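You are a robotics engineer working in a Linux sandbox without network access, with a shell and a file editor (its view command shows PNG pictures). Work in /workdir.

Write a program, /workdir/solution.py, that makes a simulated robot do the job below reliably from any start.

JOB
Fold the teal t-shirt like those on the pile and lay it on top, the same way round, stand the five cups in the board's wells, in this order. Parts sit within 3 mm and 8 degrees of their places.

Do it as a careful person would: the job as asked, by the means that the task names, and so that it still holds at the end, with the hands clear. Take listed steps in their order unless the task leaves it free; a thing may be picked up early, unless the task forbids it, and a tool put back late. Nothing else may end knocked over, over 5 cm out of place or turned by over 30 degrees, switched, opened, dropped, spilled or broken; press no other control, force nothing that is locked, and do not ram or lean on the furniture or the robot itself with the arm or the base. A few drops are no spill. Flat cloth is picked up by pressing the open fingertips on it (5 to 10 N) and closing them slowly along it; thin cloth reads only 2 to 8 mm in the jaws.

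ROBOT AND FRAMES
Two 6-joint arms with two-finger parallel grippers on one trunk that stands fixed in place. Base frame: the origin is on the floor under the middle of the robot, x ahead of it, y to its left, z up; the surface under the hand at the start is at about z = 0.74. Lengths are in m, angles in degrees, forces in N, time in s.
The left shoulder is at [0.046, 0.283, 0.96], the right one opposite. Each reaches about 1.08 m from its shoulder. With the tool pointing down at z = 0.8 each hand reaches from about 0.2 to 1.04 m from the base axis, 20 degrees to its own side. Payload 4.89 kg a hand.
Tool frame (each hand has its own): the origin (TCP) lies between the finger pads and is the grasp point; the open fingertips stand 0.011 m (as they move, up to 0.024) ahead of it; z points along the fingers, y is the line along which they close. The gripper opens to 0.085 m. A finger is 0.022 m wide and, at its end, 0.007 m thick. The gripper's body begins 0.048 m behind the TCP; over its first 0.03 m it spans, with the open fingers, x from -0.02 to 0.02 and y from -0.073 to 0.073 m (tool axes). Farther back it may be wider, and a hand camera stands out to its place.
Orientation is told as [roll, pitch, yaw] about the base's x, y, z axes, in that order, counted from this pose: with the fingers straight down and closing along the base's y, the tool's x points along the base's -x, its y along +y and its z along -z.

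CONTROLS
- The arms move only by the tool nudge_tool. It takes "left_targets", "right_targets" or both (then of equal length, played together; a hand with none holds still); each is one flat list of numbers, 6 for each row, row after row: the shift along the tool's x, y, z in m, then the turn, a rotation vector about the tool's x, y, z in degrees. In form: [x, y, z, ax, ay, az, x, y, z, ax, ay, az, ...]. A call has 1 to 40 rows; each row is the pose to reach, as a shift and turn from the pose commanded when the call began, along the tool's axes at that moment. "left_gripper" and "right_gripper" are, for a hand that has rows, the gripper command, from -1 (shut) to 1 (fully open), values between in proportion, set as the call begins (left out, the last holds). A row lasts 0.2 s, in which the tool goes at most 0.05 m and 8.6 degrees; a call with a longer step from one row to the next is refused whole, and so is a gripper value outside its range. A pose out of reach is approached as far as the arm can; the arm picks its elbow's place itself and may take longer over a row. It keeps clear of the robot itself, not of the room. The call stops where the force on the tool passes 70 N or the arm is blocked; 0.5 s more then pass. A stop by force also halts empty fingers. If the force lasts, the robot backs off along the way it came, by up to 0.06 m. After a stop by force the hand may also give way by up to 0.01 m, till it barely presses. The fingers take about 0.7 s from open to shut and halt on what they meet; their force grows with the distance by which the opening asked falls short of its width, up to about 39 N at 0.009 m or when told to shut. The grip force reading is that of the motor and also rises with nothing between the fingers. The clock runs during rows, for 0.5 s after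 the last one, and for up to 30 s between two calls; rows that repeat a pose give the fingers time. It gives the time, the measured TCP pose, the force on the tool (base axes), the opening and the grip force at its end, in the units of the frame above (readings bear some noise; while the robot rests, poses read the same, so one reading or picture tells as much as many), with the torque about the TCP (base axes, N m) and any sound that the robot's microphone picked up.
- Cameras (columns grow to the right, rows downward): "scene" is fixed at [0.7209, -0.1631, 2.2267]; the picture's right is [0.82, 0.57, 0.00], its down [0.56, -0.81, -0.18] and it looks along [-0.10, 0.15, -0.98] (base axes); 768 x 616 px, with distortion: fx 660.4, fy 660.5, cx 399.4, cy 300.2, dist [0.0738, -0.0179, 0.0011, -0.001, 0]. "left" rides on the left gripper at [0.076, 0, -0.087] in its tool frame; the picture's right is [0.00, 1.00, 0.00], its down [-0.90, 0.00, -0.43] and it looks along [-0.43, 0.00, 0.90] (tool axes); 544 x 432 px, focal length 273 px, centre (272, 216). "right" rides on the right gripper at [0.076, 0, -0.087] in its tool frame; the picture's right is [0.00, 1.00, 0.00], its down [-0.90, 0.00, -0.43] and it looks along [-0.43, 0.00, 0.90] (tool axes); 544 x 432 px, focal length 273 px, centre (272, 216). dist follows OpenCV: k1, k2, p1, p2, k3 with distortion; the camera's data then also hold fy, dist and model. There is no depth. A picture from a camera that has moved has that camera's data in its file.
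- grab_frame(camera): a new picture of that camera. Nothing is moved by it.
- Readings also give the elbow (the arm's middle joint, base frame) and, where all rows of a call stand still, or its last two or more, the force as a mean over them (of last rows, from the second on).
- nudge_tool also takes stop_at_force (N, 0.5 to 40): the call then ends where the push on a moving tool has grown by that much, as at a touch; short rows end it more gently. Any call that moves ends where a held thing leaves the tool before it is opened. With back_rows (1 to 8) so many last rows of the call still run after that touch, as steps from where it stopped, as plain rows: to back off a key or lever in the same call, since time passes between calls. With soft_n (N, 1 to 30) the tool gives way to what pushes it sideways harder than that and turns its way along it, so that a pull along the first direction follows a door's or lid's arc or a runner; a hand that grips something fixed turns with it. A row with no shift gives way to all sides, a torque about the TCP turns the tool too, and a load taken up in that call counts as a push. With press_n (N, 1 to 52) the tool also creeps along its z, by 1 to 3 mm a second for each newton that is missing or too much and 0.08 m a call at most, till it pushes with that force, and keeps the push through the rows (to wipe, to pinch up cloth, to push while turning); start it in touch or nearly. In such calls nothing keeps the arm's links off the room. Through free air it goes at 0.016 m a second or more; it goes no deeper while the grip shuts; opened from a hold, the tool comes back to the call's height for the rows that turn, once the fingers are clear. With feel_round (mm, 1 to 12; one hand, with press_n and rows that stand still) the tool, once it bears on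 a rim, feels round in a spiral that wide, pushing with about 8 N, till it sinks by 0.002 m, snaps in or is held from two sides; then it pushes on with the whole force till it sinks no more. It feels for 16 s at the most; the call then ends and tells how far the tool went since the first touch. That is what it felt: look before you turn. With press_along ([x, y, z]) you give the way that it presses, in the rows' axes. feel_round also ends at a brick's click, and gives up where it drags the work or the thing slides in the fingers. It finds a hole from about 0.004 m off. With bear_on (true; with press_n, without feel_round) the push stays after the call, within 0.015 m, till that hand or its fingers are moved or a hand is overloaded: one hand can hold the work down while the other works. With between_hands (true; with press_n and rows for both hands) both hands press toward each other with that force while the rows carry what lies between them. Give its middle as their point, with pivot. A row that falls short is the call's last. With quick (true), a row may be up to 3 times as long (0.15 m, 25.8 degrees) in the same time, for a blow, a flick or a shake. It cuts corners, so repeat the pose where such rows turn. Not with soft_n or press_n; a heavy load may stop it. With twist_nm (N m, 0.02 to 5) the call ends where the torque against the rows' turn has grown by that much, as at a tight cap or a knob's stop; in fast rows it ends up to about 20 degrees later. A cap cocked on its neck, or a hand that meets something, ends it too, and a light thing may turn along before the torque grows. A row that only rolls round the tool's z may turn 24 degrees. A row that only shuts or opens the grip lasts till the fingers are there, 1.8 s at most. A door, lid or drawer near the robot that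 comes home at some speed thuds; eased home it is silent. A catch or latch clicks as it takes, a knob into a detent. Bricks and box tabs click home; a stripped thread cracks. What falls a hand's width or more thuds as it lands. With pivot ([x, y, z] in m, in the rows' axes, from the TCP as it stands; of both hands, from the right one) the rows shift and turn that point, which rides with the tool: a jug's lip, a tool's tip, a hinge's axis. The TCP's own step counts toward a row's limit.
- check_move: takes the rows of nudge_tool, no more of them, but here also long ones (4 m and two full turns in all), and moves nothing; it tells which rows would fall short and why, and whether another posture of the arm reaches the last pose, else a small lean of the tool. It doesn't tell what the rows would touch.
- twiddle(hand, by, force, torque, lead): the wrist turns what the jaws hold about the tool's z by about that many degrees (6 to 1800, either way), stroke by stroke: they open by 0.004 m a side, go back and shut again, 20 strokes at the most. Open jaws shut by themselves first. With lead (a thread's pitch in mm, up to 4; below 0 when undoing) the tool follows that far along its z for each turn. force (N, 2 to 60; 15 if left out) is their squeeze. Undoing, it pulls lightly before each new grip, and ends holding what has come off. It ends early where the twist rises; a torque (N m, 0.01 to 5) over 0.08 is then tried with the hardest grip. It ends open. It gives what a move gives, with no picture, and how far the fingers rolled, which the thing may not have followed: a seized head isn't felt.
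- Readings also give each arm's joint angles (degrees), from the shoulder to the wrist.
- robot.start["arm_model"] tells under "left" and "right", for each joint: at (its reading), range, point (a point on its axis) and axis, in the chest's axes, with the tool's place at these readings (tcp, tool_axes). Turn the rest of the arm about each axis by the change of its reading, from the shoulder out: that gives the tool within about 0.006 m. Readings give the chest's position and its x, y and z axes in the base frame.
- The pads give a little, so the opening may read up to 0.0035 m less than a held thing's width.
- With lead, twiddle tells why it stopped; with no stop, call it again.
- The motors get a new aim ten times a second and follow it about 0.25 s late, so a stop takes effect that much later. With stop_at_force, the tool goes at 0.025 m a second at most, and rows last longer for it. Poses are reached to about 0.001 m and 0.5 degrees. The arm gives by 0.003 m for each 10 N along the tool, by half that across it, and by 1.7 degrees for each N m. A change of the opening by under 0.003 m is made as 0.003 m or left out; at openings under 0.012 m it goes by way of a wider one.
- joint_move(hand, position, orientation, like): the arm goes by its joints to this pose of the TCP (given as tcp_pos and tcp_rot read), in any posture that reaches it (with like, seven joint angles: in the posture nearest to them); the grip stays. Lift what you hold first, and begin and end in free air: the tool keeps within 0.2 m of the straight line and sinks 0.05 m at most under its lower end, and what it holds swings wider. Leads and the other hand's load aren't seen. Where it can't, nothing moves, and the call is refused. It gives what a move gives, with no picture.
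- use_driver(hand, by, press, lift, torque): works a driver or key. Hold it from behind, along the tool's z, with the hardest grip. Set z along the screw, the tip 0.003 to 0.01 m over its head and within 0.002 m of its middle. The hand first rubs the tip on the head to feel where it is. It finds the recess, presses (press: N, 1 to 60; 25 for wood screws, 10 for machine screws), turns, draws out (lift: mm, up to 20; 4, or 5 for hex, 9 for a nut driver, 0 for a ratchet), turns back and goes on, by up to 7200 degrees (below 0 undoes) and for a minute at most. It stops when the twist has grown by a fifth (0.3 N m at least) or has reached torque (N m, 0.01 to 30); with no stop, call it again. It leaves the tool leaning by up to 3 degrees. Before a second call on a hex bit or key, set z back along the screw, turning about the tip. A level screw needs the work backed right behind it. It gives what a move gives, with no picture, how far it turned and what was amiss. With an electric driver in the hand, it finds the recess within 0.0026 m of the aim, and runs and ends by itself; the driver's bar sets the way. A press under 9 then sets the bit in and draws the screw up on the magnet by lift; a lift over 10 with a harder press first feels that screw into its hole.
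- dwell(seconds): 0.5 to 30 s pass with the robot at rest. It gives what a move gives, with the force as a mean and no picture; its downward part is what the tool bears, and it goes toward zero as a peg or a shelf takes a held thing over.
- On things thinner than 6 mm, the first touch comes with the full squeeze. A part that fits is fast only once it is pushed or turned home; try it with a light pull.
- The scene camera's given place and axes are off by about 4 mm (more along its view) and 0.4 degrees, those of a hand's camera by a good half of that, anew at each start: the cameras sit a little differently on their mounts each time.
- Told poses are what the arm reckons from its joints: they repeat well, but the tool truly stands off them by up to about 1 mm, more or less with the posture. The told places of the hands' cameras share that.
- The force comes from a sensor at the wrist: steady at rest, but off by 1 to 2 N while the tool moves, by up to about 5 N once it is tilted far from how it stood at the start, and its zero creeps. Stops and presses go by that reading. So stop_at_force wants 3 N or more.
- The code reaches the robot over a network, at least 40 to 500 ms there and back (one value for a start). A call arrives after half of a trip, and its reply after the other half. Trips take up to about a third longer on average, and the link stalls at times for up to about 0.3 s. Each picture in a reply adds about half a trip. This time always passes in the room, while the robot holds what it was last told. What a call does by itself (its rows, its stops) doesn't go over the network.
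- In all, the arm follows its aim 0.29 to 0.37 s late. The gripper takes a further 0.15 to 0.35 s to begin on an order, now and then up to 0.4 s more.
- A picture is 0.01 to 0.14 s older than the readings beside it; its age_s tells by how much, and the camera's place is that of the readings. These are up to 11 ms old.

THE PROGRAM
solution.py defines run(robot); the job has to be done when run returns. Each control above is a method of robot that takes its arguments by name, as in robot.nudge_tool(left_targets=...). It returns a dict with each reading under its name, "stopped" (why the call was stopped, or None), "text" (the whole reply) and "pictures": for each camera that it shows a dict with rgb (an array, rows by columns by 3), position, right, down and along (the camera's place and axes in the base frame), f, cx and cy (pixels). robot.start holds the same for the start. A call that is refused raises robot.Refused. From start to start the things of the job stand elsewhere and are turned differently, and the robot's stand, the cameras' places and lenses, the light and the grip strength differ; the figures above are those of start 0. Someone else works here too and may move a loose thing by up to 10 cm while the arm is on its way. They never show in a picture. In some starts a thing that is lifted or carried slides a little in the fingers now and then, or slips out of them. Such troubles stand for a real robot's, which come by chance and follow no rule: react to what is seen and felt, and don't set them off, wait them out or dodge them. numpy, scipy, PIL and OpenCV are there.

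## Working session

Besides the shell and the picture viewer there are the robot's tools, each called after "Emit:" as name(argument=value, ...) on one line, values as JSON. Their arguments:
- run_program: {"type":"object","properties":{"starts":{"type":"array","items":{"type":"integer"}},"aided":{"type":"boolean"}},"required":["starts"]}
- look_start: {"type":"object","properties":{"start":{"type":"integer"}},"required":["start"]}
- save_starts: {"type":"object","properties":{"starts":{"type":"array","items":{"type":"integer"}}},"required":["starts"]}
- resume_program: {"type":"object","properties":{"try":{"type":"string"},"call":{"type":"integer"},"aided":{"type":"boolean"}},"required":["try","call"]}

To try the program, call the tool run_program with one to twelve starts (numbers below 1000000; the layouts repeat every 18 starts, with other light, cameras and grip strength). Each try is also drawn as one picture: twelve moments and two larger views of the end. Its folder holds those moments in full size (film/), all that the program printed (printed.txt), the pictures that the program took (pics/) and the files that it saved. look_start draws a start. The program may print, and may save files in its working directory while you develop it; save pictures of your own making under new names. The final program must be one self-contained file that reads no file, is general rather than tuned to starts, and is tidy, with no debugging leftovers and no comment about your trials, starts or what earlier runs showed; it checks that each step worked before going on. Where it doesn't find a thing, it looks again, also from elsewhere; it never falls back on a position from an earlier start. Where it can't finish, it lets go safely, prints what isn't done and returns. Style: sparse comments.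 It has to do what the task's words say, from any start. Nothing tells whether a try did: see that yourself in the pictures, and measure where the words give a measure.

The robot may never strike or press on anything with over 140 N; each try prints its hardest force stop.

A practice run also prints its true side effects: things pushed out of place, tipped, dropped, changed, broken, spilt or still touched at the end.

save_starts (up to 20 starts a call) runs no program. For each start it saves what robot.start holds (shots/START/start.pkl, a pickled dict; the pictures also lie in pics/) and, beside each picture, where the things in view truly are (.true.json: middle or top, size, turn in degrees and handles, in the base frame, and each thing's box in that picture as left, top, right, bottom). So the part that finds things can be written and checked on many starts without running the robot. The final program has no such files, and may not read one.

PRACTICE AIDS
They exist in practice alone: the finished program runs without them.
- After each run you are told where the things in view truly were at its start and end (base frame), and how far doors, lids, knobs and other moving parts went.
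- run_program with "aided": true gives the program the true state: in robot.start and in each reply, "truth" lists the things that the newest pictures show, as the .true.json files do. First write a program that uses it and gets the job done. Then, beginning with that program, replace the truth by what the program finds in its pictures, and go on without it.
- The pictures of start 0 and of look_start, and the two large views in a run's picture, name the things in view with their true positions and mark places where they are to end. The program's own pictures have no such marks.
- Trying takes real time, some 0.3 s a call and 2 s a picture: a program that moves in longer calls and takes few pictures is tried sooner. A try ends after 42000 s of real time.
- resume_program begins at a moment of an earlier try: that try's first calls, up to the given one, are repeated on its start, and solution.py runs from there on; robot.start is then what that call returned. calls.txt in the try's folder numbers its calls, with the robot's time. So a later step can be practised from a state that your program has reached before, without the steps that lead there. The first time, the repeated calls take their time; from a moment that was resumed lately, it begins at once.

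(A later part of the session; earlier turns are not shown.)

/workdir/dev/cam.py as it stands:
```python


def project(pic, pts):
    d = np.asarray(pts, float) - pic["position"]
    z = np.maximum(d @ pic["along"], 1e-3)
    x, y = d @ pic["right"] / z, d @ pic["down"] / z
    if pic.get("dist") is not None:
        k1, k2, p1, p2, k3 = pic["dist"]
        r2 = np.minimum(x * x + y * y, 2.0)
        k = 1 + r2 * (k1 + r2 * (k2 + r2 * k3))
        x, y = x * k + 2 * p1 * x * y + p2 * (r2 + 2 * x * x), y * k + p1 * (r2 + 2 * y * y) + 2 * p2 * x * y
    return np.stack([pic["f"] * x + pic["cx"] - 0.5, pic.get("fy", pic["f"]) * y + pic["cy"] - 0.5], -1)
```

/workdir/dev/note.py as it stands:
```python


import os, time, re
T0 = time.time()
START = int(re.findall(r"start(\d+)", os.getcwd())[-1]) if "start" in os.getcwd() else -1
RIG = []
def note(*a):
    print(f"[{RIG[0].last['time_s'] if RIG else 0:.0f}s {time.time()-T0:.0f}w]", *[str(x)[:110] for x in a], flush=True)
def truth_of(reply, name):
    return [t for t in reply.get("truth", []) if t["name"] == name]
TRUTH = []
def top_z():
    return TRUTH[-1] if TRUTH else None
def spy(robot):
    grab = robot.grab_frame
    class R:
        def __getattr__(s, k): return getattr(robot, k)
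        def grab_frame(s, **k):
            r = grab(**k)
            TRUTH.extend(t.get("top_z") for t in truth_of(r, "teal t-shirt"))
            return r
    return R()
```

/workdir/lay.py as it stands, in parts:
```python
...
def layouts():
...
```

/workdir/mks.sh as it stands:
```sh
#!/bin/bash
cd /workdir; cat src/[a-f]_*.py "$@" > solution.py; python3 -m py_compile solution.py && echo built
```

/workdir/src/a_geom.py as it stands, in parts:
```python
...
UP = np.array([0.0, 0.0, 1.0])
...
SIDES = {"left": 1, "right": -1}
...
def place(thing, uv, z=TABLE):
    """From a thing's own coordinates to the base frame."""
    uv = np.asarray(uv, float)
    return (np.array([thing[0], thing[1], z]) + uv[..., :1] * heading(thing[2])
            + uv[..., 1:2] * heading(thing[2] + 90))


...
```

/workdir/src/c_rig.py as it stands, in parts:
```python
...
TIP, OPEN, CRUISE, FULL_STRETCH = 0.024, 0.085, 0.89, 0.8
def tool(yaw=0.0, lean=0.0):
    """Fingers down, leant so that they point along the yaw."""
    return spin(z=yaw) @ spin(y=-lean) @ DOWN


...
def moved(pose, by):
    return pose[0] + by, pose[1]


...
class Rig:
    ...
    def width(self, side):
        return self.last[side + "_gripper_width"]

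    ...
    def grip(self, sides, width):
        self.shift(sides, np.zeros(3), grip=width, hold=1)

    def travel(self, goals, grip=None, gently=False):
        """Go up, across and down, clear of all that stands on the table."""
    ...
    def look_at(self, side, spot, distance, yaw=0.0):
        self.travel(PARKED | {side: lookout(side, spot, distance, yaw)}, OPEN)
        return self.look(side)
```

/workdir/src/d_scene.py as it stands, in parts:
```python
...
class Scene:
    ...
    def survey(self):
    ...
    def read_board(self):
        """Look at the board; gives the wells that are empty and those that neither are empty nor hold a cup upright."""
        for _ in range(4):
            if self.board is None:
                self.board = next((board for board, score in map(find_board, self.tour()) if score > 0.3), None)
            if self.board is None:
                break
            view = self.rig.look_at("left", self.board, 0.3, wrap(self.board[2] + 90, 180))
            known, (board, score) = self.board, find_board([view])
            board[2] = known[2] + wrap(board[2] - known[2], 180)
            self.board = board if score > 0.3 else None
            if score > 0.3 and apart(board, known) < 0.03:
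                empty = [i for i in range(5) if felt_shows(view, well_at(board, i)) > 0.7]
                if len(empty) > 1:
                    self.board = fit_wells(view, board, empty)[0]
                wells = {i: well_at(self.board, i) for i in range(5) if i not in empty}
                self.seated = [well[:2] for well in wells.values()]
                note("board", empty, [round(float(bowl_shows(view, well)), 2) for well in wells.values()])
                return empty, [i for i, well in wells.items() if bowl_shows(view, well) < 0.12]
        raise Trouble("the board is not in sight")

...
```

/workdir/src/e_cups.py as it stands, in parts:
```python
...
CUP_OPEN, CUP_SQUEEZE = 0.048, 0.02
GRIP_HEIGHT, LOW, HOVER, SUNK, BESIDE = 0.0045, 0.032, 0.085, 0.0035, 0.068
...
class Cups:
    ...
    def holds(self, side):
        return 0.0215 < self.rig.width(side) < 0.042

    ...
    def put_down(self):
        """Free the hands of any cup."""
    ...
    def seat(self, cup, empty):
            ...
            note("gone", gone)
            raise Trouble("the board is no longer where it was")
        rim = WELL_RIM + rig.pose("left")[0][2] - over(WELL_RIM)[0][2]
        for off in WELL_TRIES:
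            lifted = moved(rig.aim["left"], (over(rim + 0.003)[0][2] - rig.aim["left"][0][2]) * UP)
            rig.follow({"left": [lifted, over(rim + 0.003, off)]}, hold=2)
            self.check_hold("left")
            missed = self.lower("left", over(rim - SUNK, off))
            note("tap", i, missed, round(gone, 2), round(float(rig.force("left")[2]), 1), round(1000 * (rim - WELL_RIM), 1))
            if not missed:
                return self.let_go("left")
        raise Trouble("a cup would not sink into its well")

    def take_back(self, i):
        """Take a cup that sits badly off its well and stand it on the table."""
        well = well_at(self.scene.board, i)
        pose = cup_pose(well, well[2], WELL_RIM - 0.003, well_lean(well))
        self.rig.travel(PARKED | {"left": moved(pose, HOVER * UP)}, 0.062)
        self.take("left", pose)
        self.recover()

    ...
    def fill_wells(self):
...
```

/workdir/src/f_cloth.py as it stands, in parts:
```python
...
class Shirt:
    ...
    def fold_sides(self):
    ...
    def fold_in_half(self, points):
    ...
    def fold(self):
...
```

View /workdir/v/a.jpg

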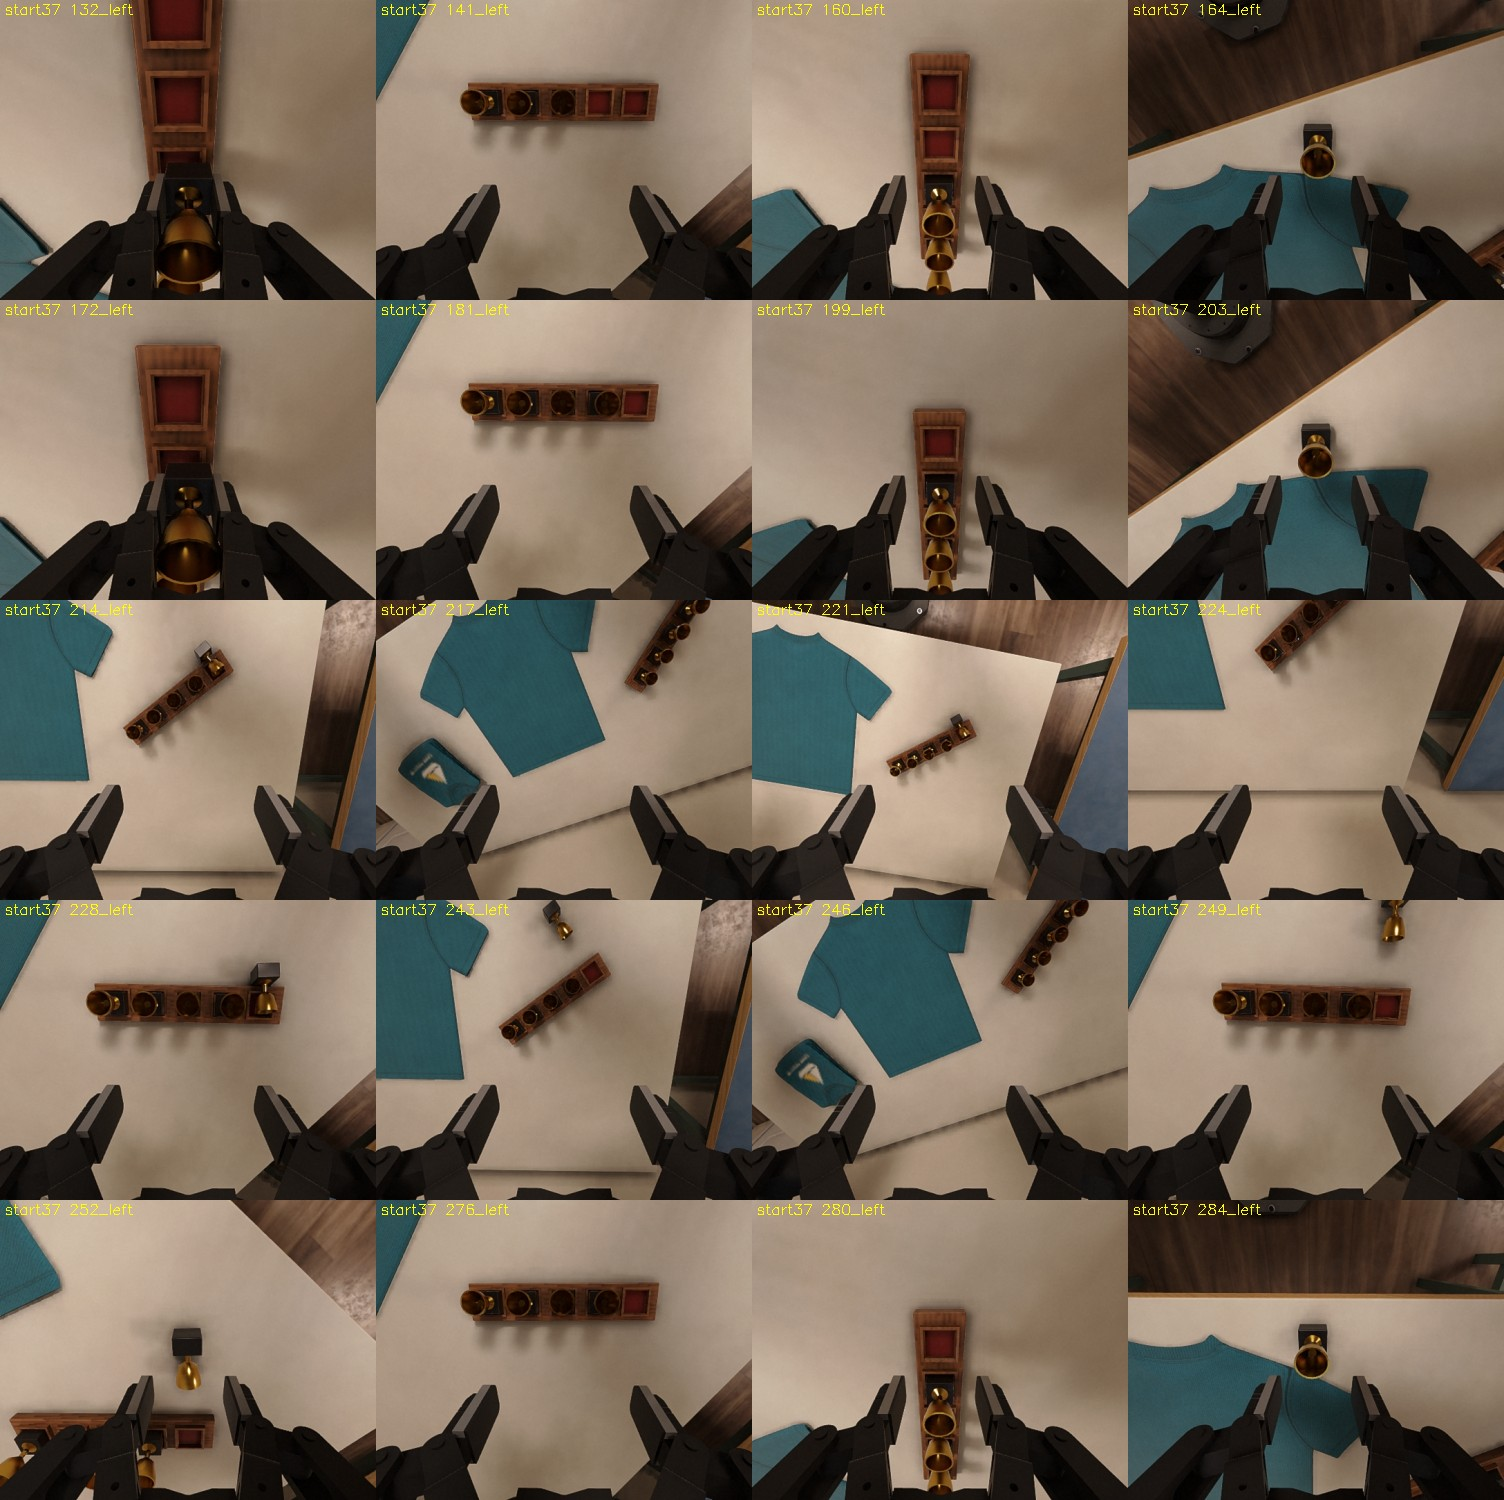

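```bash
cd /workdir && python3 - <<'EOF'
p='src/e_cups.py'; s=open(p).read()
def rep(a,b,cnt=1):
    global s
    assert s.count(a)>=1,a
    s=s.replace(a,b,cnt)
rep("return 0.0215 < self.rig.width(side) < 0.042","return self.rig.width(side) > CUP_SQUEEZE + 0.0015")
rep("moved(pose, HOVER * UP)}, 0.062)","moved(pose, HOVER * UP)}, OPEN)")
rep("""            note("tap", i, missed,""","""            if missed: note("tap", i, missed,""")
open(p,'w').write(s)
p='src/d_scene.py'; s=open(p).read()
rep("""                note("board", empty,""","""                if not empty: note("board", empty,""")
open(p,'w').write(s)
EOF
cat > dev/t_full.py <<'EOF'
VARIANTS = {}
STOP_AFTER = "all"
def run(robot):
    robot = spy(robot)
    rig = Rig(robot); RIG.append(rig)
    scene = Scene(rig)
    scene.survey()
    globals().update(VARIANTS.get(START, {}))
    if START in VARIANTS: note(VARIANTS.get(START))
    cups = Cups(rig, scene)
    shirt = Shirt(rig, scene, cups)
    try:
        if STOP_AFTER == "sides":
            shirt.fold_sides(); return
        if STOP_AFTER == "half":
            shirt.fold_in_half(shirt.fold_sides()); return
        shirt.fold()
    except Trouble as t:
        note("TROUBLE", t)
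        cups.put_down(); rig.grip(SIDES, CUP_OPEN)
    if STOP_AFTER == "all":
        try:
            cups.fill_wells()
        except Trouble as t:
            note("TROUBLE", t)
    rig.look_at("right", scene.pile, 0.36, scene.pile[2])
    p = scene.pile
    rig.travel({"right": (place(p, (0, -0.24), 0.85), tool(p[2] + 90, 35))})
    robot.grab_frame(camera="right"); print(top_z())
EOF
cat rep.py; ./mks.sh dev/note.py dev/t_full.py dev/var.py
```

```text
# usage: rep.py out dirs...  : per run, top views of shirt after each step + final top + side view
import sys,glob,json,re,os,numpy as np,cv2
from top import load,topview
rows=[]; H=int(os.environ.get('H',300)); N=int(os.environ.get('N',3))
for d in sys.argv[2:]:
    fs=sorted(glob.glob(d+'/pics/*_[lr]*.png')); P=[(f,load(f)) for f in fs]
    high=[(f,p) for f,p in P if p['position'][2]>1.0 and int(f.split('/')[-1][:3])>13]
    L=[x for x in high if 'left' in x[0]]; R=[x for x in high if 'right' in x[0]]
    def aim(p):
        a=p['along']-0.257*p['down']; return p['position']+a*(0.75-p['position'][2])/a[2]
    dist=lambda p:np.linalg.norm(aim(p)-p['position'])
    ims=[]
    big=[x for x in L if dist(x[1])>.53][-N:]
    for f,p in big:
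        c=aim(p); ims.append(topview(p,c[0]-.27,c[0]+.25,c[1]-.17,c[1]+.17,H/.52,z=.75))
    while len(ims)<N: ims.append(ims[0]*0)
    f,p=L[-1]; c=aim(p); ims.append(topview(p,c[0]-.08,c[0]+.22,c[1]-.13,c[1]+.13,H/.3,z=.755))
    f,p=R[-1]; c=aim(p); ims.append(topview(p,c[0]-.16,c[0]+.16,c[1]-.15,c[1]+.15,H/.32,z=.795))
    im=cv2.imread(fs[-1])[::-1,::-1][60:250,120:424]; ims.append(cv2.resize((255*(im/255.)**.7).astype(np.uint8),None,fx=1.2,fy=2))
    row=np.hstack([cv2.resize(i,(i.shape[1],H)) for i in ims]); cv2.putText(row,d.split('/')[-1],(30,28),0,.5,(255,0,0),1); rows.append(row)
W=max(r.shape[1] for r in rows)
cv2.imwrite(sys.argv[1],np.vstack([np.pad(r,((0,0),(0,W-r.shape[1]),(0,0))) for r in rows]),[1,88])
built
```

Emit:
run_program(starts=[108,110,112,114,116,118,120,122], aided=true)

```text
start 108: the program ran to its end; ended at 451 s after 295 calls; force stops 0; side effects: none; picture: runs/027_start108/film.png
truly, at the start (base frame, m): teal t-shirt middle [0.734, 0.05, 0.742], its own corners (two of the hem, then the upper outer ends) [[0.965, 0.217, 0.742], [0.965, -0.116, 0.742], [0.619, -0.202, 0.743], [0.619, 0.302, 0.743]], the middle of its top edge [0.531, 0.05, 0.742], 100% lying open; prize board middle [0.689, 0.434, 0.75], turned -73.0 degrees; prize cup middle [0.635, -0.308, 0.771], turned -105.0 degrees; prize cup middle [0.553, -0.217, 0.771], turned 48.0 degrees; prize cup middle [0.674, -0.387, 0.771], turned 13.0 degrees; prize cup middle [0.52, -0.391, 0.771], turned -89.0 degrees; prize cup middle [0.645, -0.485, 0.771], turned -74.0 degrees
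truly, at the end (base frame, m): teal t-shirt middle [0.848, -0.248, 0.797], its own corners (two of the hem, then the upper outer ends) [[0.919, -0.199, 0.793], [0.933, -0.26, 0.799], [0.877, -0.282, 0.79], [0.859, -0.255, 0.806]], the middle of its top edge [0.949, -0.223, 0.783], 25% lying open; prize board middle [0.69, 0.433, 0.75], turned -73.0 degrees; prize cup middle [0.69, 0.432, 0.785], turned -73.0 degrees; prize cup middle [0.789, 0.462, 0.785], turned 107.0 degrees; prize cup middle [0.64, 0.418, 0.785], turned 17.0 degrees; prize cup middle [0.74, 0.447, 0.785], turned -73.0 degrees; prize cup middle [0.59, 0.402, 0.785], turned -73.0 degrees; folded teal t-shirt middle [0.87, -0.241, 0.771], turned -78.0 degrees; folded teal t-shirt middle [0.866, -0.248, 0.75], turned -80.0 degrees
[10s 15w] f 0.71 0.748
[30s 230w] f 0.68 0.768
[50s 455w] f 0.61 0.767
[73s 794w] f 0.66 0.774
[92s 1021w] f 0.43 0.788
[92s 1021w] strip [ 0.518  0.079 -2.463] 0.437 0.165 0.788
[108s 1217w] halved [0.0024, 0.0032] None
[114s 1282w] strip [ 0.695  0.073 -2.748] 0.226 0.169 0.785
[139s 1306w] package [ 0.693  0.074 -2.971] 0.226 0.169
[156s 1611w] laid [0.0065, 0.0059] None
[256s 1771w] board [] [0.02, -0.18, -0.07, 0.09, 0.15]
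[256s 1771w] amiss [0, 1, 2, 3]
[266s 1778w] the fingers did not keep a cup 0.0205 0.0848 None
[273s 1789w] cups [[0.64, -0.39, 13.47, 0.0], [0.63, -0.31, 75.46, 0.0], [0.64, -0.49, 19.08, 0.0]]
[445s 1956w] board [] [0.58, 0.54, 0.43, 0.54, 0.75]
0.824

start 110: the program ran to its end; ended at 669 s after 365 calls; force stops 0; side effects: none; picture: runs/027_start110/film.png
truly, at the start (base frame, m): teal t-shirt middle [0.834, 0.0, 0.742], its own corners (two of the hem, then the upper outer ends) [[1.066, 0.166, 0.742], [1.065, -0.167, 0.742], [0.719, -0.253, 0.743], [0.719, 0.252, 0.743]], the middle of its top edge [0.631, 0.0, 0.742], 100% lying open; prize board middle [0.794, 0.436, 0.75], turned 35.0 degrees; prize cup middle [0.636, -0.365, 0.771], turned -117.0 degrees; prize cup middle [0.726, -0.456, 0.771], turned 159.0 degrees; prize cup middle [0.778, -0.526, 0.771], turned -95.0 degrees; prize cup middle [0.811, -0.323, 0.771], turned -117.0 degrees; prize cup middle [0.849, -0.201, 0.771], turned 105.0 degrees; folded teal t-shirt middle [0.974, -0.354, 0.771], turned -86.0 degrees
truly, at the end (base frame, m): teal t-shirt middle [0.963, -0.361, 0.794], its own corners (two of the hem, then the upper outer ends) [[1.047, -0.336, 0.792], [1.039, -0.37, 0.793], [0.978, -0.385, 0.81], [0.951, -0.302, 0.806]], the middle of its top edge [1.072, -0.353, 0.784], 29% lying open; prize board middle [0.794, 0.436, 0.75], turned 35.0 degrees; prize cup middle [0.794, 0.437, 0.785], turned -145.0 degrees; prize cup middle [0.736, 0.522, 0.785], turned 125.0 degrees; prize cup middle [0.824, 0.393, 0.785], turned -144.0 degrees; prize cup middle [0.765, 0.479, 0.785], turned -145.0 degrees; prize cup middle [0.853, 0.351, 0.785],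 turned 34.0 degrees; folded teal t-shirt middle [0.988, -0.351, 0.771], turned -84.0 degrees; folded teal t-shirt middle [0.982, -0.349, 0.75], turned -83.0 degrees
[12s 19w] f 0.74 0.748
[25s 107w] f 0.7 0.748
[47s 377w] f 0.65 0.765
[69s 661w] f 0.48 0.765
[96s 999w] f 0.59 0.769
[120s 1254w] f 0.42 0.771
[120s 1254w] strip [0.575 0.02  4.534] 0.437 0.174 0.771
[137s 1467w] halved [0.0024, 0.0024] None
[145s 1552w] strip [0.698 0.027 6.624] 0.228 0.19 0.777
[185s 1588w] push 0.18 20 0.055 None [ 0.963 -0.296 10.752]
[188s 1591w] pile [ 0.961 -0.296 11.377]
[202s 1603w] push 0.12 7 0.055 None [ 0.947 -0.237 14.977]
[206s 1608w] pile [ 0.946 -0.236 15.007]
[220s 1621w] push 0.06 0 0.06 None [ 0.931 -0.178 15.007]
[223s 1624w] pile [ 0.929 -0.178 16.683]
[249s 1650w] package [0.696 0.028 6.713] 0.228 0.19
[269s 1963w] laid [0.0081, 0.0076] None
[290s 2091w] push -0.184 -11 0.06 None [ 0.945 -0.238 13.003]
[293s 2094w] pile [ 0.938 -0.226 15.665]
[308s 2144w] push -0.132 -8 0.06 None [ 0.948 -0.269 13.025]
[311s 2148w] pile [ 0.949 -0.256 16.917]
[325s 2199w] push -0.1 -12 0.06 None [ 0.961 -0.305 10.917]
[329s 2202w] pile [ 0.963 -0.294 15.786]
[342s 2246w] push -0.06 -13 0.045 None [ 0.973 -0.354  3.186]
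[346s 2249w] pile [ 0.977 -0.348  8.707]
[662s 2544w] board [] [0.57, 0.69, 0.67, 0.66, 0.74]
0.815

start 112: the program ran to its end; ended at 707 s after 418 calls; force stops 0; side effects: none; picture: runs/027_start112/film.png
truly, at the start (base frame, m): teal t-shirt middle [0.684, 0.15, 0.742], its own corners (two of the hem, then the upper outer ends) [[0.916, 0.316, 0.742], [0.915, -0.017, 0.742], [0.569, -0.103, 0.743], [0.569, 0.402, 0.743]], the middle of its top edge [0.481, 0.15, 0.742], 100% lying open; prize board middle [0.753, 0.46, 0.75], turned -82.0 degrees; prize cup middle [0.516, -0.112, 0.771], turned -128.0 degrees; prize cup middle [0.579, -0.151, 0.771], turned -104.0 degrees; prize cup middle [0.476, -0.253, 0.771], turned 55.0 degrees; prize cup middle [0.527, -0.358, 0.771], turned -125.0 degrees; prize cup middle [0.468, -0.182, 0.771], turned 82.0 degrees; folded teal t-shirt middle [0.803, -0.157, 0.771], turned -90.0 degrees; folded teal t-shirt middle [0.797, -0.163, 0.75], turned -93.0 degrees
truly, at the end (base frame, m): teal t-shirt middle [0.787, -0.161, 0.797], its own corners (two of the hem, then the upper outer ends) [[0.869, -0.154, 0.808], [0.872, -0.171, 0.799], [0.793, -0.175, 0.817], [0.792, -0.155, 0.816]], the middle of its top edge [0.892, -0.152, 0.784], 25% lying open; prize board middle [0.753, 0.46, 0.75], turned -82.0 degrees; prize cup middle [0.805, 0.467, 0.785], turned -82.0 degrees; prize cup middle [0.855, 0.474, 0.785], turned -82.0 degrees; prize cup middle [0.651, 0.447, 0.785], turned -172.0 degrees; prize cup middle [0.701, 0.454, 0.785], turned -82.0 degrees; prize cup middle [0.753, 0.46, 0.785], turned 98.0 degrees; folded teal t-shirt middle [0.802, -0.157, 0.771], turned -90.0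 degrees; folded teal t-shirt middle [0.797, -0.163, 0.75], turned -93.0 degrees
[20s 31w] f 0.7 0.748
[43s 298w] f 0.53 0.766
[61s 467w] f 0.6 0.766
[83s 795w] f 0.58 0.775
[107s 1062w] f 0.32 0.79
[107s 1062w] strip [0.469 0.149 3.501] 0.434 0.15 0.79
[124s 1273w] halved [0.0025, 0.0036] None
[131s 1308w] strip [0.69  0.153 4.204] 0.223 0.156 0.786
[136s 1313w] package [0.689 0.153 4.041] 0.223 0.155
[159s 1705w] laid [0.0065, 0.0068] None
[252s 1875w] a cup is no longer where it was 0.0479 0.0482 None
[259s 1885w] cups [[0.53, -0.36, 54.53, 0.0], [0.48, -0.26, 53.53, 0.0], [0.47, -0.18, 78.27, 0.0]]
[286s 1909w] a cup was lost on its way 0.0202 0.0482 stopped in row 18 (left hand): the held thing left the tool; the commanded pose is now the measured one
[294s 1920w] cups [[0.62, 0.15, 135.36, 1.0], [0.53, -0.36, 55.35, 0.0], [0.48, -0.26, 55.4, 0.0]]
[314s 1937w] a cup was lost on its way 0.0202 0.0482 stopped in row 5 (left hand): the held thing left the tool; the commanded pose is now the measured one
[322s 1948w] cups [[0.59, 0.12, 125.99, 1.0], [0.53, -0.36, 55.72, 0.0], [0.48, -0.26, 54.14, 0.0]]
[419s 2038w] a cup is no longer where it was 0.0479 0.0482 None
[425s 2048w] cups [[0.53, -0.36, 54.7, 0.0], [0.47, -0.25, 53.52, 0.0]]
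[500s 2118w] a cup is no longer where it was 0.0479 0.0479 None
[507s 2129w] cups [[0.48, -0.26, 54.47, 0.0]]
[561s 2177w] a cup was lost on its way 0.0202 0.0479 stopped in row 19 (left hand): the held thing left the tool; the commanded pose is now the measured one
[569s 2187w] cups [[0.66, 0.32, 10.26, 1.0]]
[650s 2260w] a cup slipped in the fingers 0.0288 0.0479 None
[661s 2275w] cups [[0.65, 0.35, 7.13, 0.0]]
[700s 2310w] board [] [0.74, 0.52, 0.5, 0.41, 0.49]
0.823

start 114: the program ran to its end; ended at 685 s after 342 calls; force stops 0; side effects: none; picture: runs/027_start114/film.png
truly, at the start (base frame, m): teal t-shirt middle [0.784, 0.0, 0.742], its own corners (two of the hem, then the upper outer ends) [[1.015, 0.167, 0.742], [1.015, -0.166, 0.742], [0.669, -0.252, 0.743], [0.669, 0.252, 0.743]], the middle of its top edge [0.581, 0.0, 0.742], 100% lying open; prize board middle [0.775, 0.404, 0.75], turned -47.0 degrees; prize cup middle [0.576, -0.291, 0.771], turned 149.0 degrees; prize cup middle [0.565, -0.362, 0.771], turned -77.0 degrees; prize cup middle [0.611, -0.484, 0.771], turned 120.0 degrees; prize cup middle [0.623, -0.361, 0.771], turned -108.0 degrees; prize cup middle [0.564, -0.429, 0.771], turned -89.0 degrees
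truly, at the end (base frame, m): teal t-shirt middle [0.936, -0.361, 0.796], its own corners (two of the hem, then the upper outer ends) [[1.014, -0.3, 0.803], [1.028, -0.361, 0.802], [0.93, -0.425, 0.807], [0.928, -0.319, 0.806]], the middle of its top edge [1.04, -0.342, 0.787], 26% lying open; prize board middle [0.775, 0.404, 0.75], turned -47.0 degrees; prize cup middle [0.814, 0.439, 0.785], turned -138.0 degrees; prize cup middle [0.737, 0.369, 0.785], turned -46.0 degrees; prize cup middle [0.775, 0.404, 0.785], turned 133.0 degrees; prize cup middle [0.851, 0.475, 0.785], turned -47.0 degrees; prize cup middle [0.699, 0.334, 0.785], turned -48.0 degrees; folded teal t-shirt middle [0.959, -0.351, 0.771], turned -82.0 degrees; folded teal t-shirt middle [0.954, -0.351, 0.75], turned -82.0 degrees
[14s 22w] f 0.59 0.748
[29s 129w] f 0.43 0.747
[54s 440w] f 0.38 0.766
[80s 810w] f 0.33 0.767
[110s 1178w] f 0.47 0.768
[139s 1520w] f 0.4 0.774
[139s 1520w] strip [0.521 0.007 1.956] 0.434 0.163 0.774
[160s 1811w] halved [0.0028, 0.002] None
[168s 1888w] strip [ 0.698  0.018 -0.656] 0.216 0.166 0.786
[186s 1903w] push 0.16 18 0.06 None [ 0.945 -0.306 10.207]
[190s 1907w] pile [ 0.944 -0.304 11.221]
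[206s 1919w] push 0.11 0 0.06 None [ 0.933 -0.25  11.221]
[210s 1924w] pile [ 0.932 -0.25  12.288]
[225s 1936w] push 0.05 3 0.06 None [ 0.921 -0.202 15.288]
[229s 1940w] pile [ 0.919 -0.202 16.744]
[232s 1942w] package [ 0.698  0.016 -0.478] 0.216 0.166
[257s 2273w] laid [0.0064, 0.006] None
[277s 2363w] push -0.16 -10 0.06 None [ 0.933 -0.254 13.544]
[281s 2366w] pile [ 0.929 -0.251 13.453]
[296s 2412w] push -0.112 -7 0.06 None [ 0.94  -0.306 10.093]
[300s 2416w] pile [ 0.941 -0.303 10.619]
[315s 2460w] push -0.056 -5 0.06 None [ 0.949 -0.358  5.579]
[319s 2463w] pile [ 0.951 -0.36   7.321]
[409s 2539w] a cup was lost on its way 0.0484 0.02 stopped in row 6 (right hand): the held thing left the tool; the commanded pose is now the measured one
[417s 2550w] cups [[0.57, -0.43, 0.02, 0.0], [0.57, -0.36, 11.63, 0.0], [0.59, -0.24, 70.77, 0.0], [0.61, -0.49, 30.63, 0.0]]
[677s 2770w] board [] [0.54, 0.69, 0.57, 0.67, 0.74]
0.823

start 116: the program ran to its end; ended at 648 s after 329 calls; force stops 0; side effects: none; picture: runs/027_start116/film.png
truly, at the start (base frame, m): teal t-shirt middle [0.784, 0.0, 0.742], its own corners (two of the hem, then the upper outer ends) [[1.016, 0.166, 0.742], [1.015, -0.167, 0.742], [0.669, -0.253, 0.743], [0.669, 0.252, 0.743]], the middle of its top edge [0.581, 0.0, 0.742], 100% lying open; prize board middle [0.725, 0.406, 0.75], turned -151.0 degrees; prize cup middle [0.584, -0.248, 0.771], turned -170.0 degrees; prize cup middle [0.698, -0.472, 0.771], turned -135.0 degrees; prize cup middle [0.58, -0.332, 0.771], turned -172.0 degrees; prize cup middle [0.682, -0.558, 0.771], turned -84.0 degrees; prize cup middle [0.602, -0.455, 0.771], turned -138.0 degrees; folded teal t-shirt middle [0.909, -0.338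, 0.771], turned -77.0 degrees; folded teal t-shirt middle [0.905, -0.345, 0.75], turned -79.0 degrees
truly, at the end (base frame, m): teal t-shirt middle [0.889, -0.341, 0.796], its own corners (two of the hem, then the upper outer ends) [[0.963, -0.302, 0.798], [0.945, -0.351, 0.8], [0.905, -0.395, 0.808], [0.89, -0.296, 0.802]], the middle of its top edge [0.999, -0.314, 0.783], 29% lying open; prize board middle [0.725, 0.406, 0.75], turned -151.0 degrees; prize cup middle [0.75, 0.361, 0.785], turned 119.0 degrees; prize cup middle [0.675, 0.498, 0.785], turned 119.0 degrees; prize cup middle [0.775, 0.315, 0.785], turned 119.0 degrees; prize cup middle [0.725, 0.407, 0.785], turned -151.0 degrees; prize cup middle [0.699, 0.453, 0.785], turned 119.0 degrees; folded teal t-shirt middle [0.906, -0.33, 0.771], turned -74.0 degrees; folded teal t-shirt middle [0.902, -0.333, 0.75], turned -75.0 degrees
[14s 23w] f 0.5 0.748
[29s 125w] f 0.43 0.748
[54s 435w] f 0.39 0.765
[104s 757w] f 0.35 0.766
[130s 1055w] f 0.46 0.768
[156s 1317w] f 0.4 0.769
[156s 1317w] strip [ 0.522 -0.012  2.61 ] 0.435 0.173 0.769
[177s 1636w] halved [0.0024, 0.0036] None
[185s 1747w] strip [ 0.707 -0.007  4.796] 0.23 0.178 0.784
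[203s 1762w] push 0.1 0 0.06 None [ 0.897 -0.29  12.945]
[206s 1767w] pile [ 0.896 -0.29  14.917]
[221s 1780w] push 0.05 0 0.06 None [ 0.884 -0.242 14.917]
[225s 1784w] pile [ 0.883 -0.241 14.842]
[228s 1787w] package [ 0.705 -0.008  5.21 ] 0.231 0.179
[250s 2086w] laid [0.006, 0.0069] None
[271s 2190w] push -0.1 -3 0.06 None [ 0.895 -0.29  13.342]
[275s 2194w] pile [ 0.889 -0.286 11.46 ]
[290s 2238w] push -0.056 3 0.06 None [ 0.902 -0.34  14.82 ]
[294s 2242w] pile [ 0.901 -0.335 13.67 ]
[640s 2552w] board [] [0.51, 0.22, 0.37, 0.47, 0.58]
0.817

start 118: the program ran to its end; ended at 672 s after 359 calls; force stops 0; side effects: none; picture: runs/027_start118/film.png
truly, at the start (base frame, m): teal t-shirt middle [0.834, 0.0, 0.742], its own corners (two of the hem, then the upper outer ends) [[1.066, 0.166, 0.742], [1.065, -0.167, 0.742], [0.719, -0.253, 0.743], [0.719, 0.252, 0.743]], the middle of its top edge [0.631, 0.0, 0.742], 100% lying open; prize board middle [0.74, 0.323, 0.75], turned 80.0 degrees; prize cup middle [0.667, -0.425, 0.771], turned 104.0 degrees; prize cup middle [0.791, -0.259, 0.771], turned 129.0 degrees; prize cup middle [0.756, -0.326, 0.771], turned -58.0 degrees; prize cup middle [0.731, -0.393, 0.771], turned 120.0 degrees; prize cup middle [0.703, -0.533, 0.771], turned 61.0 degrees; folded teal t-shirt middle [0.963, -0.337, 0.771], turned -82.0 degrees; folded teal t-shirt middle [0.958, -0.344, 0.75], turned -85.0 degrees
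truly, at the end (base frame, m): teal t-shirt middle [0.95, -0.346, 0.797], its own corners (two of the hem, then the upper outer ends) [[1.028, -0.33, 0.794], [1.032, -0.384, 0.795], [0.954, -0.353, 0.816], [0.959, -0.339, 0.811]], the middle of its top edge [1.057, -0.324, 0.783], 25% lying open; prize board middle [0.739, 0.323, 0.75], turned 80.0 degrees; prize cup middle [0.84, 0.304, 0.785], turned 80.0 degrees; prize cup middle [0.738, 0.322, 0.785], turned 80.0 degrees; prize cup middle [0.79, 0.314, 0.785], turned -100.0 degrees; prize cup middle [0.687, 0.332, 0.785], turned 80.0 degrees; prize cup middle [0.637, 0.341, 0.785], turned 80.0 degrees; folded teal t-shirt middle [0.97, -0.333, 0.771], turned -80.0 degrees; folded teal t-shirt middle [0.966, -0.333, 0.75], turned -80.0 degrees
[13s 16w] f 0.46 0.748
[27s 110w] f 0.47 0.747
[49s 343w] f 0.38 0.768
[70s 509w] f 0.56 0.768
[97s 885w] f 0.53 0.773
[120s 1104w] f 0.44 0.778
[120s 1104w] strip [0.574 0.02  2.484] 0.434 0.152 0.778
[142s 1403w] halved [0.0031, 0.0031] None
[150s 1504w] strip [6.950e-01 5.000e-03 8.055e+00] 0.23 0.175 0.782
[191s 1540w] push 0.15 9 0.06 None [ 0.951 -0.289 10.843]
[194s 1543w] pile [ 0.95  -0.286 10.475]
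[209s 1556w] push 0.1 6 0.06 None [ 0.94  -0.237 13.475]
[213s 1561w] pile [ 0.939 -0.236 13.98 ]
[227s 1573w] push 0.05 0 0.06 None [ 0.927 -0.187 13.98 ]
[231s 1577w] pile [ 0.927 -0.187 14.456]
[258s 1603w] package [6.930e-01 6.000e-03 7.545e+00] 0.23 0.176
[282s 1959w] laid [0.0065, 0.0075] None
[303s 2077w] push -0.156 -5 0.06 None [ 0.94  -0.237 12.896]
[306s 2081w] pile [ 0.938 -0.236 13.648]
[320s 2134w] push -0.104 -6 0.06 None [ 0.949 -0.286 10.528]
[324s 2137w] pile [ 0.952 -0.285 12.665]
[338s 2189w] push -0.056 -5 0.06 None [ 0.962 -0.34   7.625]
[342s 2193w] pile [ 0.966 -0.339 10.258]
[664s 2487w] board [] [0.46, 0.75, 0.63, 0.69, 0.79]
0.823

start 120: the program ran to its end; ended at 519 s after 306 calls; force stops 0; side effects: none; picture: runs/027_start120/film.png
truly, at the start (base frame, m): teal t-shirt middle [0.834, 0.05, 0.742], its own corners (two of the hem, then the upper outer ends) [[1.066, 0.216, 0.742], [1.065, -0.117, 0.742], [0.719, -0.203, 0.743], [0.719, 0.302, 0.743]], the middle of its top edge [0.631, 0.05, 0.742], 100% lying open; prize board middle [0.77, 0.452, 0.75], turned 106.0 degrees; prize cup middle [0.622, -0.333, 0.771], turned -151.0 degrees; prize cup middle [0.635, -0.404, 0.771], turned -166.0 degrees; prize cup middle [0.701, -0.475, 0.771], turned 112.0 degrees; prize cup middle [0.678, -0.303, 0.771], turned 93.0 degrees; prize cup middle [0.641, -0.218, 0.771], turned 16.0 degrees; folded teal t-shirt middle [0.887, -0.34, 0.771], turned -98.0 degrees; folded teal t-shirt middle [0.881, -0.345, 0.75], turned -100.0 degrees
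truly, at the end (base frame, m): teal t-shirt middle [0.872, -0.334, 0.795], its own corners (two of the hem, then the upper outer ends) [[0.943, -0.295, 0.795], [0.952, -0.359, 0.792], [0.9, -0.322, 0.797], [0.889, -0.323, 0.805]], the middle of its top edge [0.98, -0.359, 0.783], 28% lying open; prize board middle [0.77, 0.452, 0.75], turned 106.0 degrees; prize cup middle [0.719, 0.437, 0.785], turned -164.0 degrees; prize cup middle [0.669, 0.424, 0.785], turned -164.0 degrees; prize cup middle [0.769, 0.452, 0.785], turned 106.0 degrees; prize cup middle [0.82, 0.467, 0.785], turned 106.0 degrees; prize cup middle [0.87, 0.48, 0.785], turned 16.0 degrees; folded teal t-shirt middle [0.889, -0.334, 0.771], turned -95.0 degrees; folded teal t-shirt middle [0.883, -0.335, 0.75], turned -96.0 degrees
[10s 14w] f 0.6 0.748
[22s 95w] f 0.54 0.748
[43s 332w] f 0.6 0.767
[66s 591w] f 0.48 0.769
[90s 949w] f 0.58 0.771
[110s 1139w] f 0.54 0.783
[110s 1139w] strip [0.575 0.057 0.034] 0.436 0.166 0.783
[126s 1303w] halved [0.0019, 0.0029] None
[133s 1389w] strip [ 0.698  0.062 -1.726] 0.23 0.169 0.782
[149s 1404w] push 0.1 16 0.06 None [ 0.891 -0.291  0.379]
[152s 1407w] pile [ 0.888 -0.287  1.274]
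[166s 1419w] push 0.04 8 0.06 None [ 0.884 -0.247  9.674]
[169s 1423w] pile [ 0.881 -0.244 11.029]
[172s 1426w] package [ 0.697  0.062 -1.371] 0.228 0.169
[197s 1892w] laid [0.0072, 0.0072] None
[218s 2007w] push -0.096 -17 0.06 None [ 0.887 -0.292  2.389]
[222s 2011w] pile [ 0.883 -0.281  6.433]
[236s 2061w] push -0.06 -13 0.06 None [ 0.883 -0.341 -6.167]
[239s 2064w] pile [ 0.884 -0.331 -2.584]
[513s 2338w] board [] [0.35, 0.77, 0.6, 0.63, 0.68]
0.819

start 122: the program ran to its end; ended at 718 s after 347 calls; force stops 0; side effects: none; picture: runs/027_start122/film.png
truly, at the start (base frame, m): teal t-shirt middle [0.834, -0.05, 0.742], its own corners (two of the hem, then the upper outer ends) [[1.066, 0.116, 0.742], [1.065, -0.217, 0.742], [0.719, -0.303, 0.743], [0.719, 0.202, 0.743]], the middle of its top edge [0.631, -0.05, 0.742], 100% lying open; prize board middle [0.825, 0.417, 0.75], turned -136.0 degrees; prize cup middle [0.609, -0.536, 0.771], turned -117.0 degrees; prize cup middle [0.635, -0.357, 0.771], turned -172.0 degrees; prize cup middle [0.751, -0.486, 0.771], turned -144.0 degrees; prize cup middle [0.669, -0.548, 0.771], turned -170.0 degrees; prize cup middle [0.712, -0.405, 0.771], turned -97.0 degrees
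truly, at the end (base frame, m): teal t-shirt middle [0.936, -0.415, 0.795], its own corners (two of the hem, then the upper outer ends) [[1.022, -0.396, 0.794], [1.0, -0.422, 0.796], [0.919, -0.474, 0.808], [0.951, -0.359, 0.806]], the middle of its top edge [1.051, -0.422, 0.783], 28% lying open; prize board middle [0.826, 0.417, 0.75], turned -135.0 degrees; prize cup middle [0.791, 0.454, 0.785], turned -136.0 degrees; prize cup middle [0.899, 0.344, 0.785], turned 134.0 degrees; prize cup middle [0.754, 0.492, 0.785], turned 134.0 degrees; prize cup middle [0.826, 0.418, 0.785], turned 134.0 degrees; prize cup middle [0.862, 0.38, 0.785], turned -136.0 degrees; folded teal t-shirt middle [0.963, -0.41, 0.771], turned -95.0 degrees; folded teal t-shirt middle [0.957, -0.405, 0.75], turned -94.0 degrees
[14s 22w] f 0.77 0.748
[29s 117w] f 0.73 0.748
[50s 349w] f 0.69 0.767
[77s 709w] f 0.65 0.766
[108s 1097w] f 0.67 0.765
[135s 1360w] f 0.58 0.773
[135s 1360w] strip [0.57  0.023 3.245] 0.441 0.168 0.773
[160s 1667w] halved [0.0027, 0.0023] None
[168s 1759w] strip [ 0.693  0.039 -0.246] 0.227 0.177 0.784
[186s 1774w] push 0.22 46 0.06 None [ 0.954 -0.351 -6.921]
[190s 1778w] pile [ 0.952 -0.346 -5.893]
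[205s 1790w] push 0.16 34 0.055 None [ 0.953 -0.293  5.307]
[209s 1793w] pile [ 0.949 -0.29   7.177]
[224s 1806w] push 0.1 11 0.06 None [ 0.94  -0.241 12.677]
[228s 1810w] pile [ 0.937 -0.24  14.092]
[243s 1823w] push 0.05 0 0.06 None [ 0.925 -0.191 14.092]
[247s 1827w] pile [ 0.927 -0.19  13.661]
[251s 1830w] package [0.693 0.037 0.256] 0.224 0.176
[277s 2189w] laid [0.0051, 0.0059] None
[298s 2280w] push -0.212 -25 0.055 None [ 0.937 -0.242  7.301]
[302s 2285w] pile [ 0.932 -0.245  7.954]
[317s 2330w] push -0.16 -19 0.055 None [ 0.936 -0.298  1.554]
[322s 2335w] pile [ 0.939 -0.304  4.007]
[337s 2379w] push -0.1 -18 0.055 None [ 0.938 -0.354 -4.993]
[341s 2382w] pile [ 0.945 -0.363 -0.345]
[356s 2430w] push -0.044 -9 0.045 None [ 0.941 -0.407 -9.585]
[360s 2434w] pile [ 0.948 -0.411 -4.512]
[710s 2739w] board [] [0.7, 0.69, 0.74, 0.68, 0.52]
0.816
```

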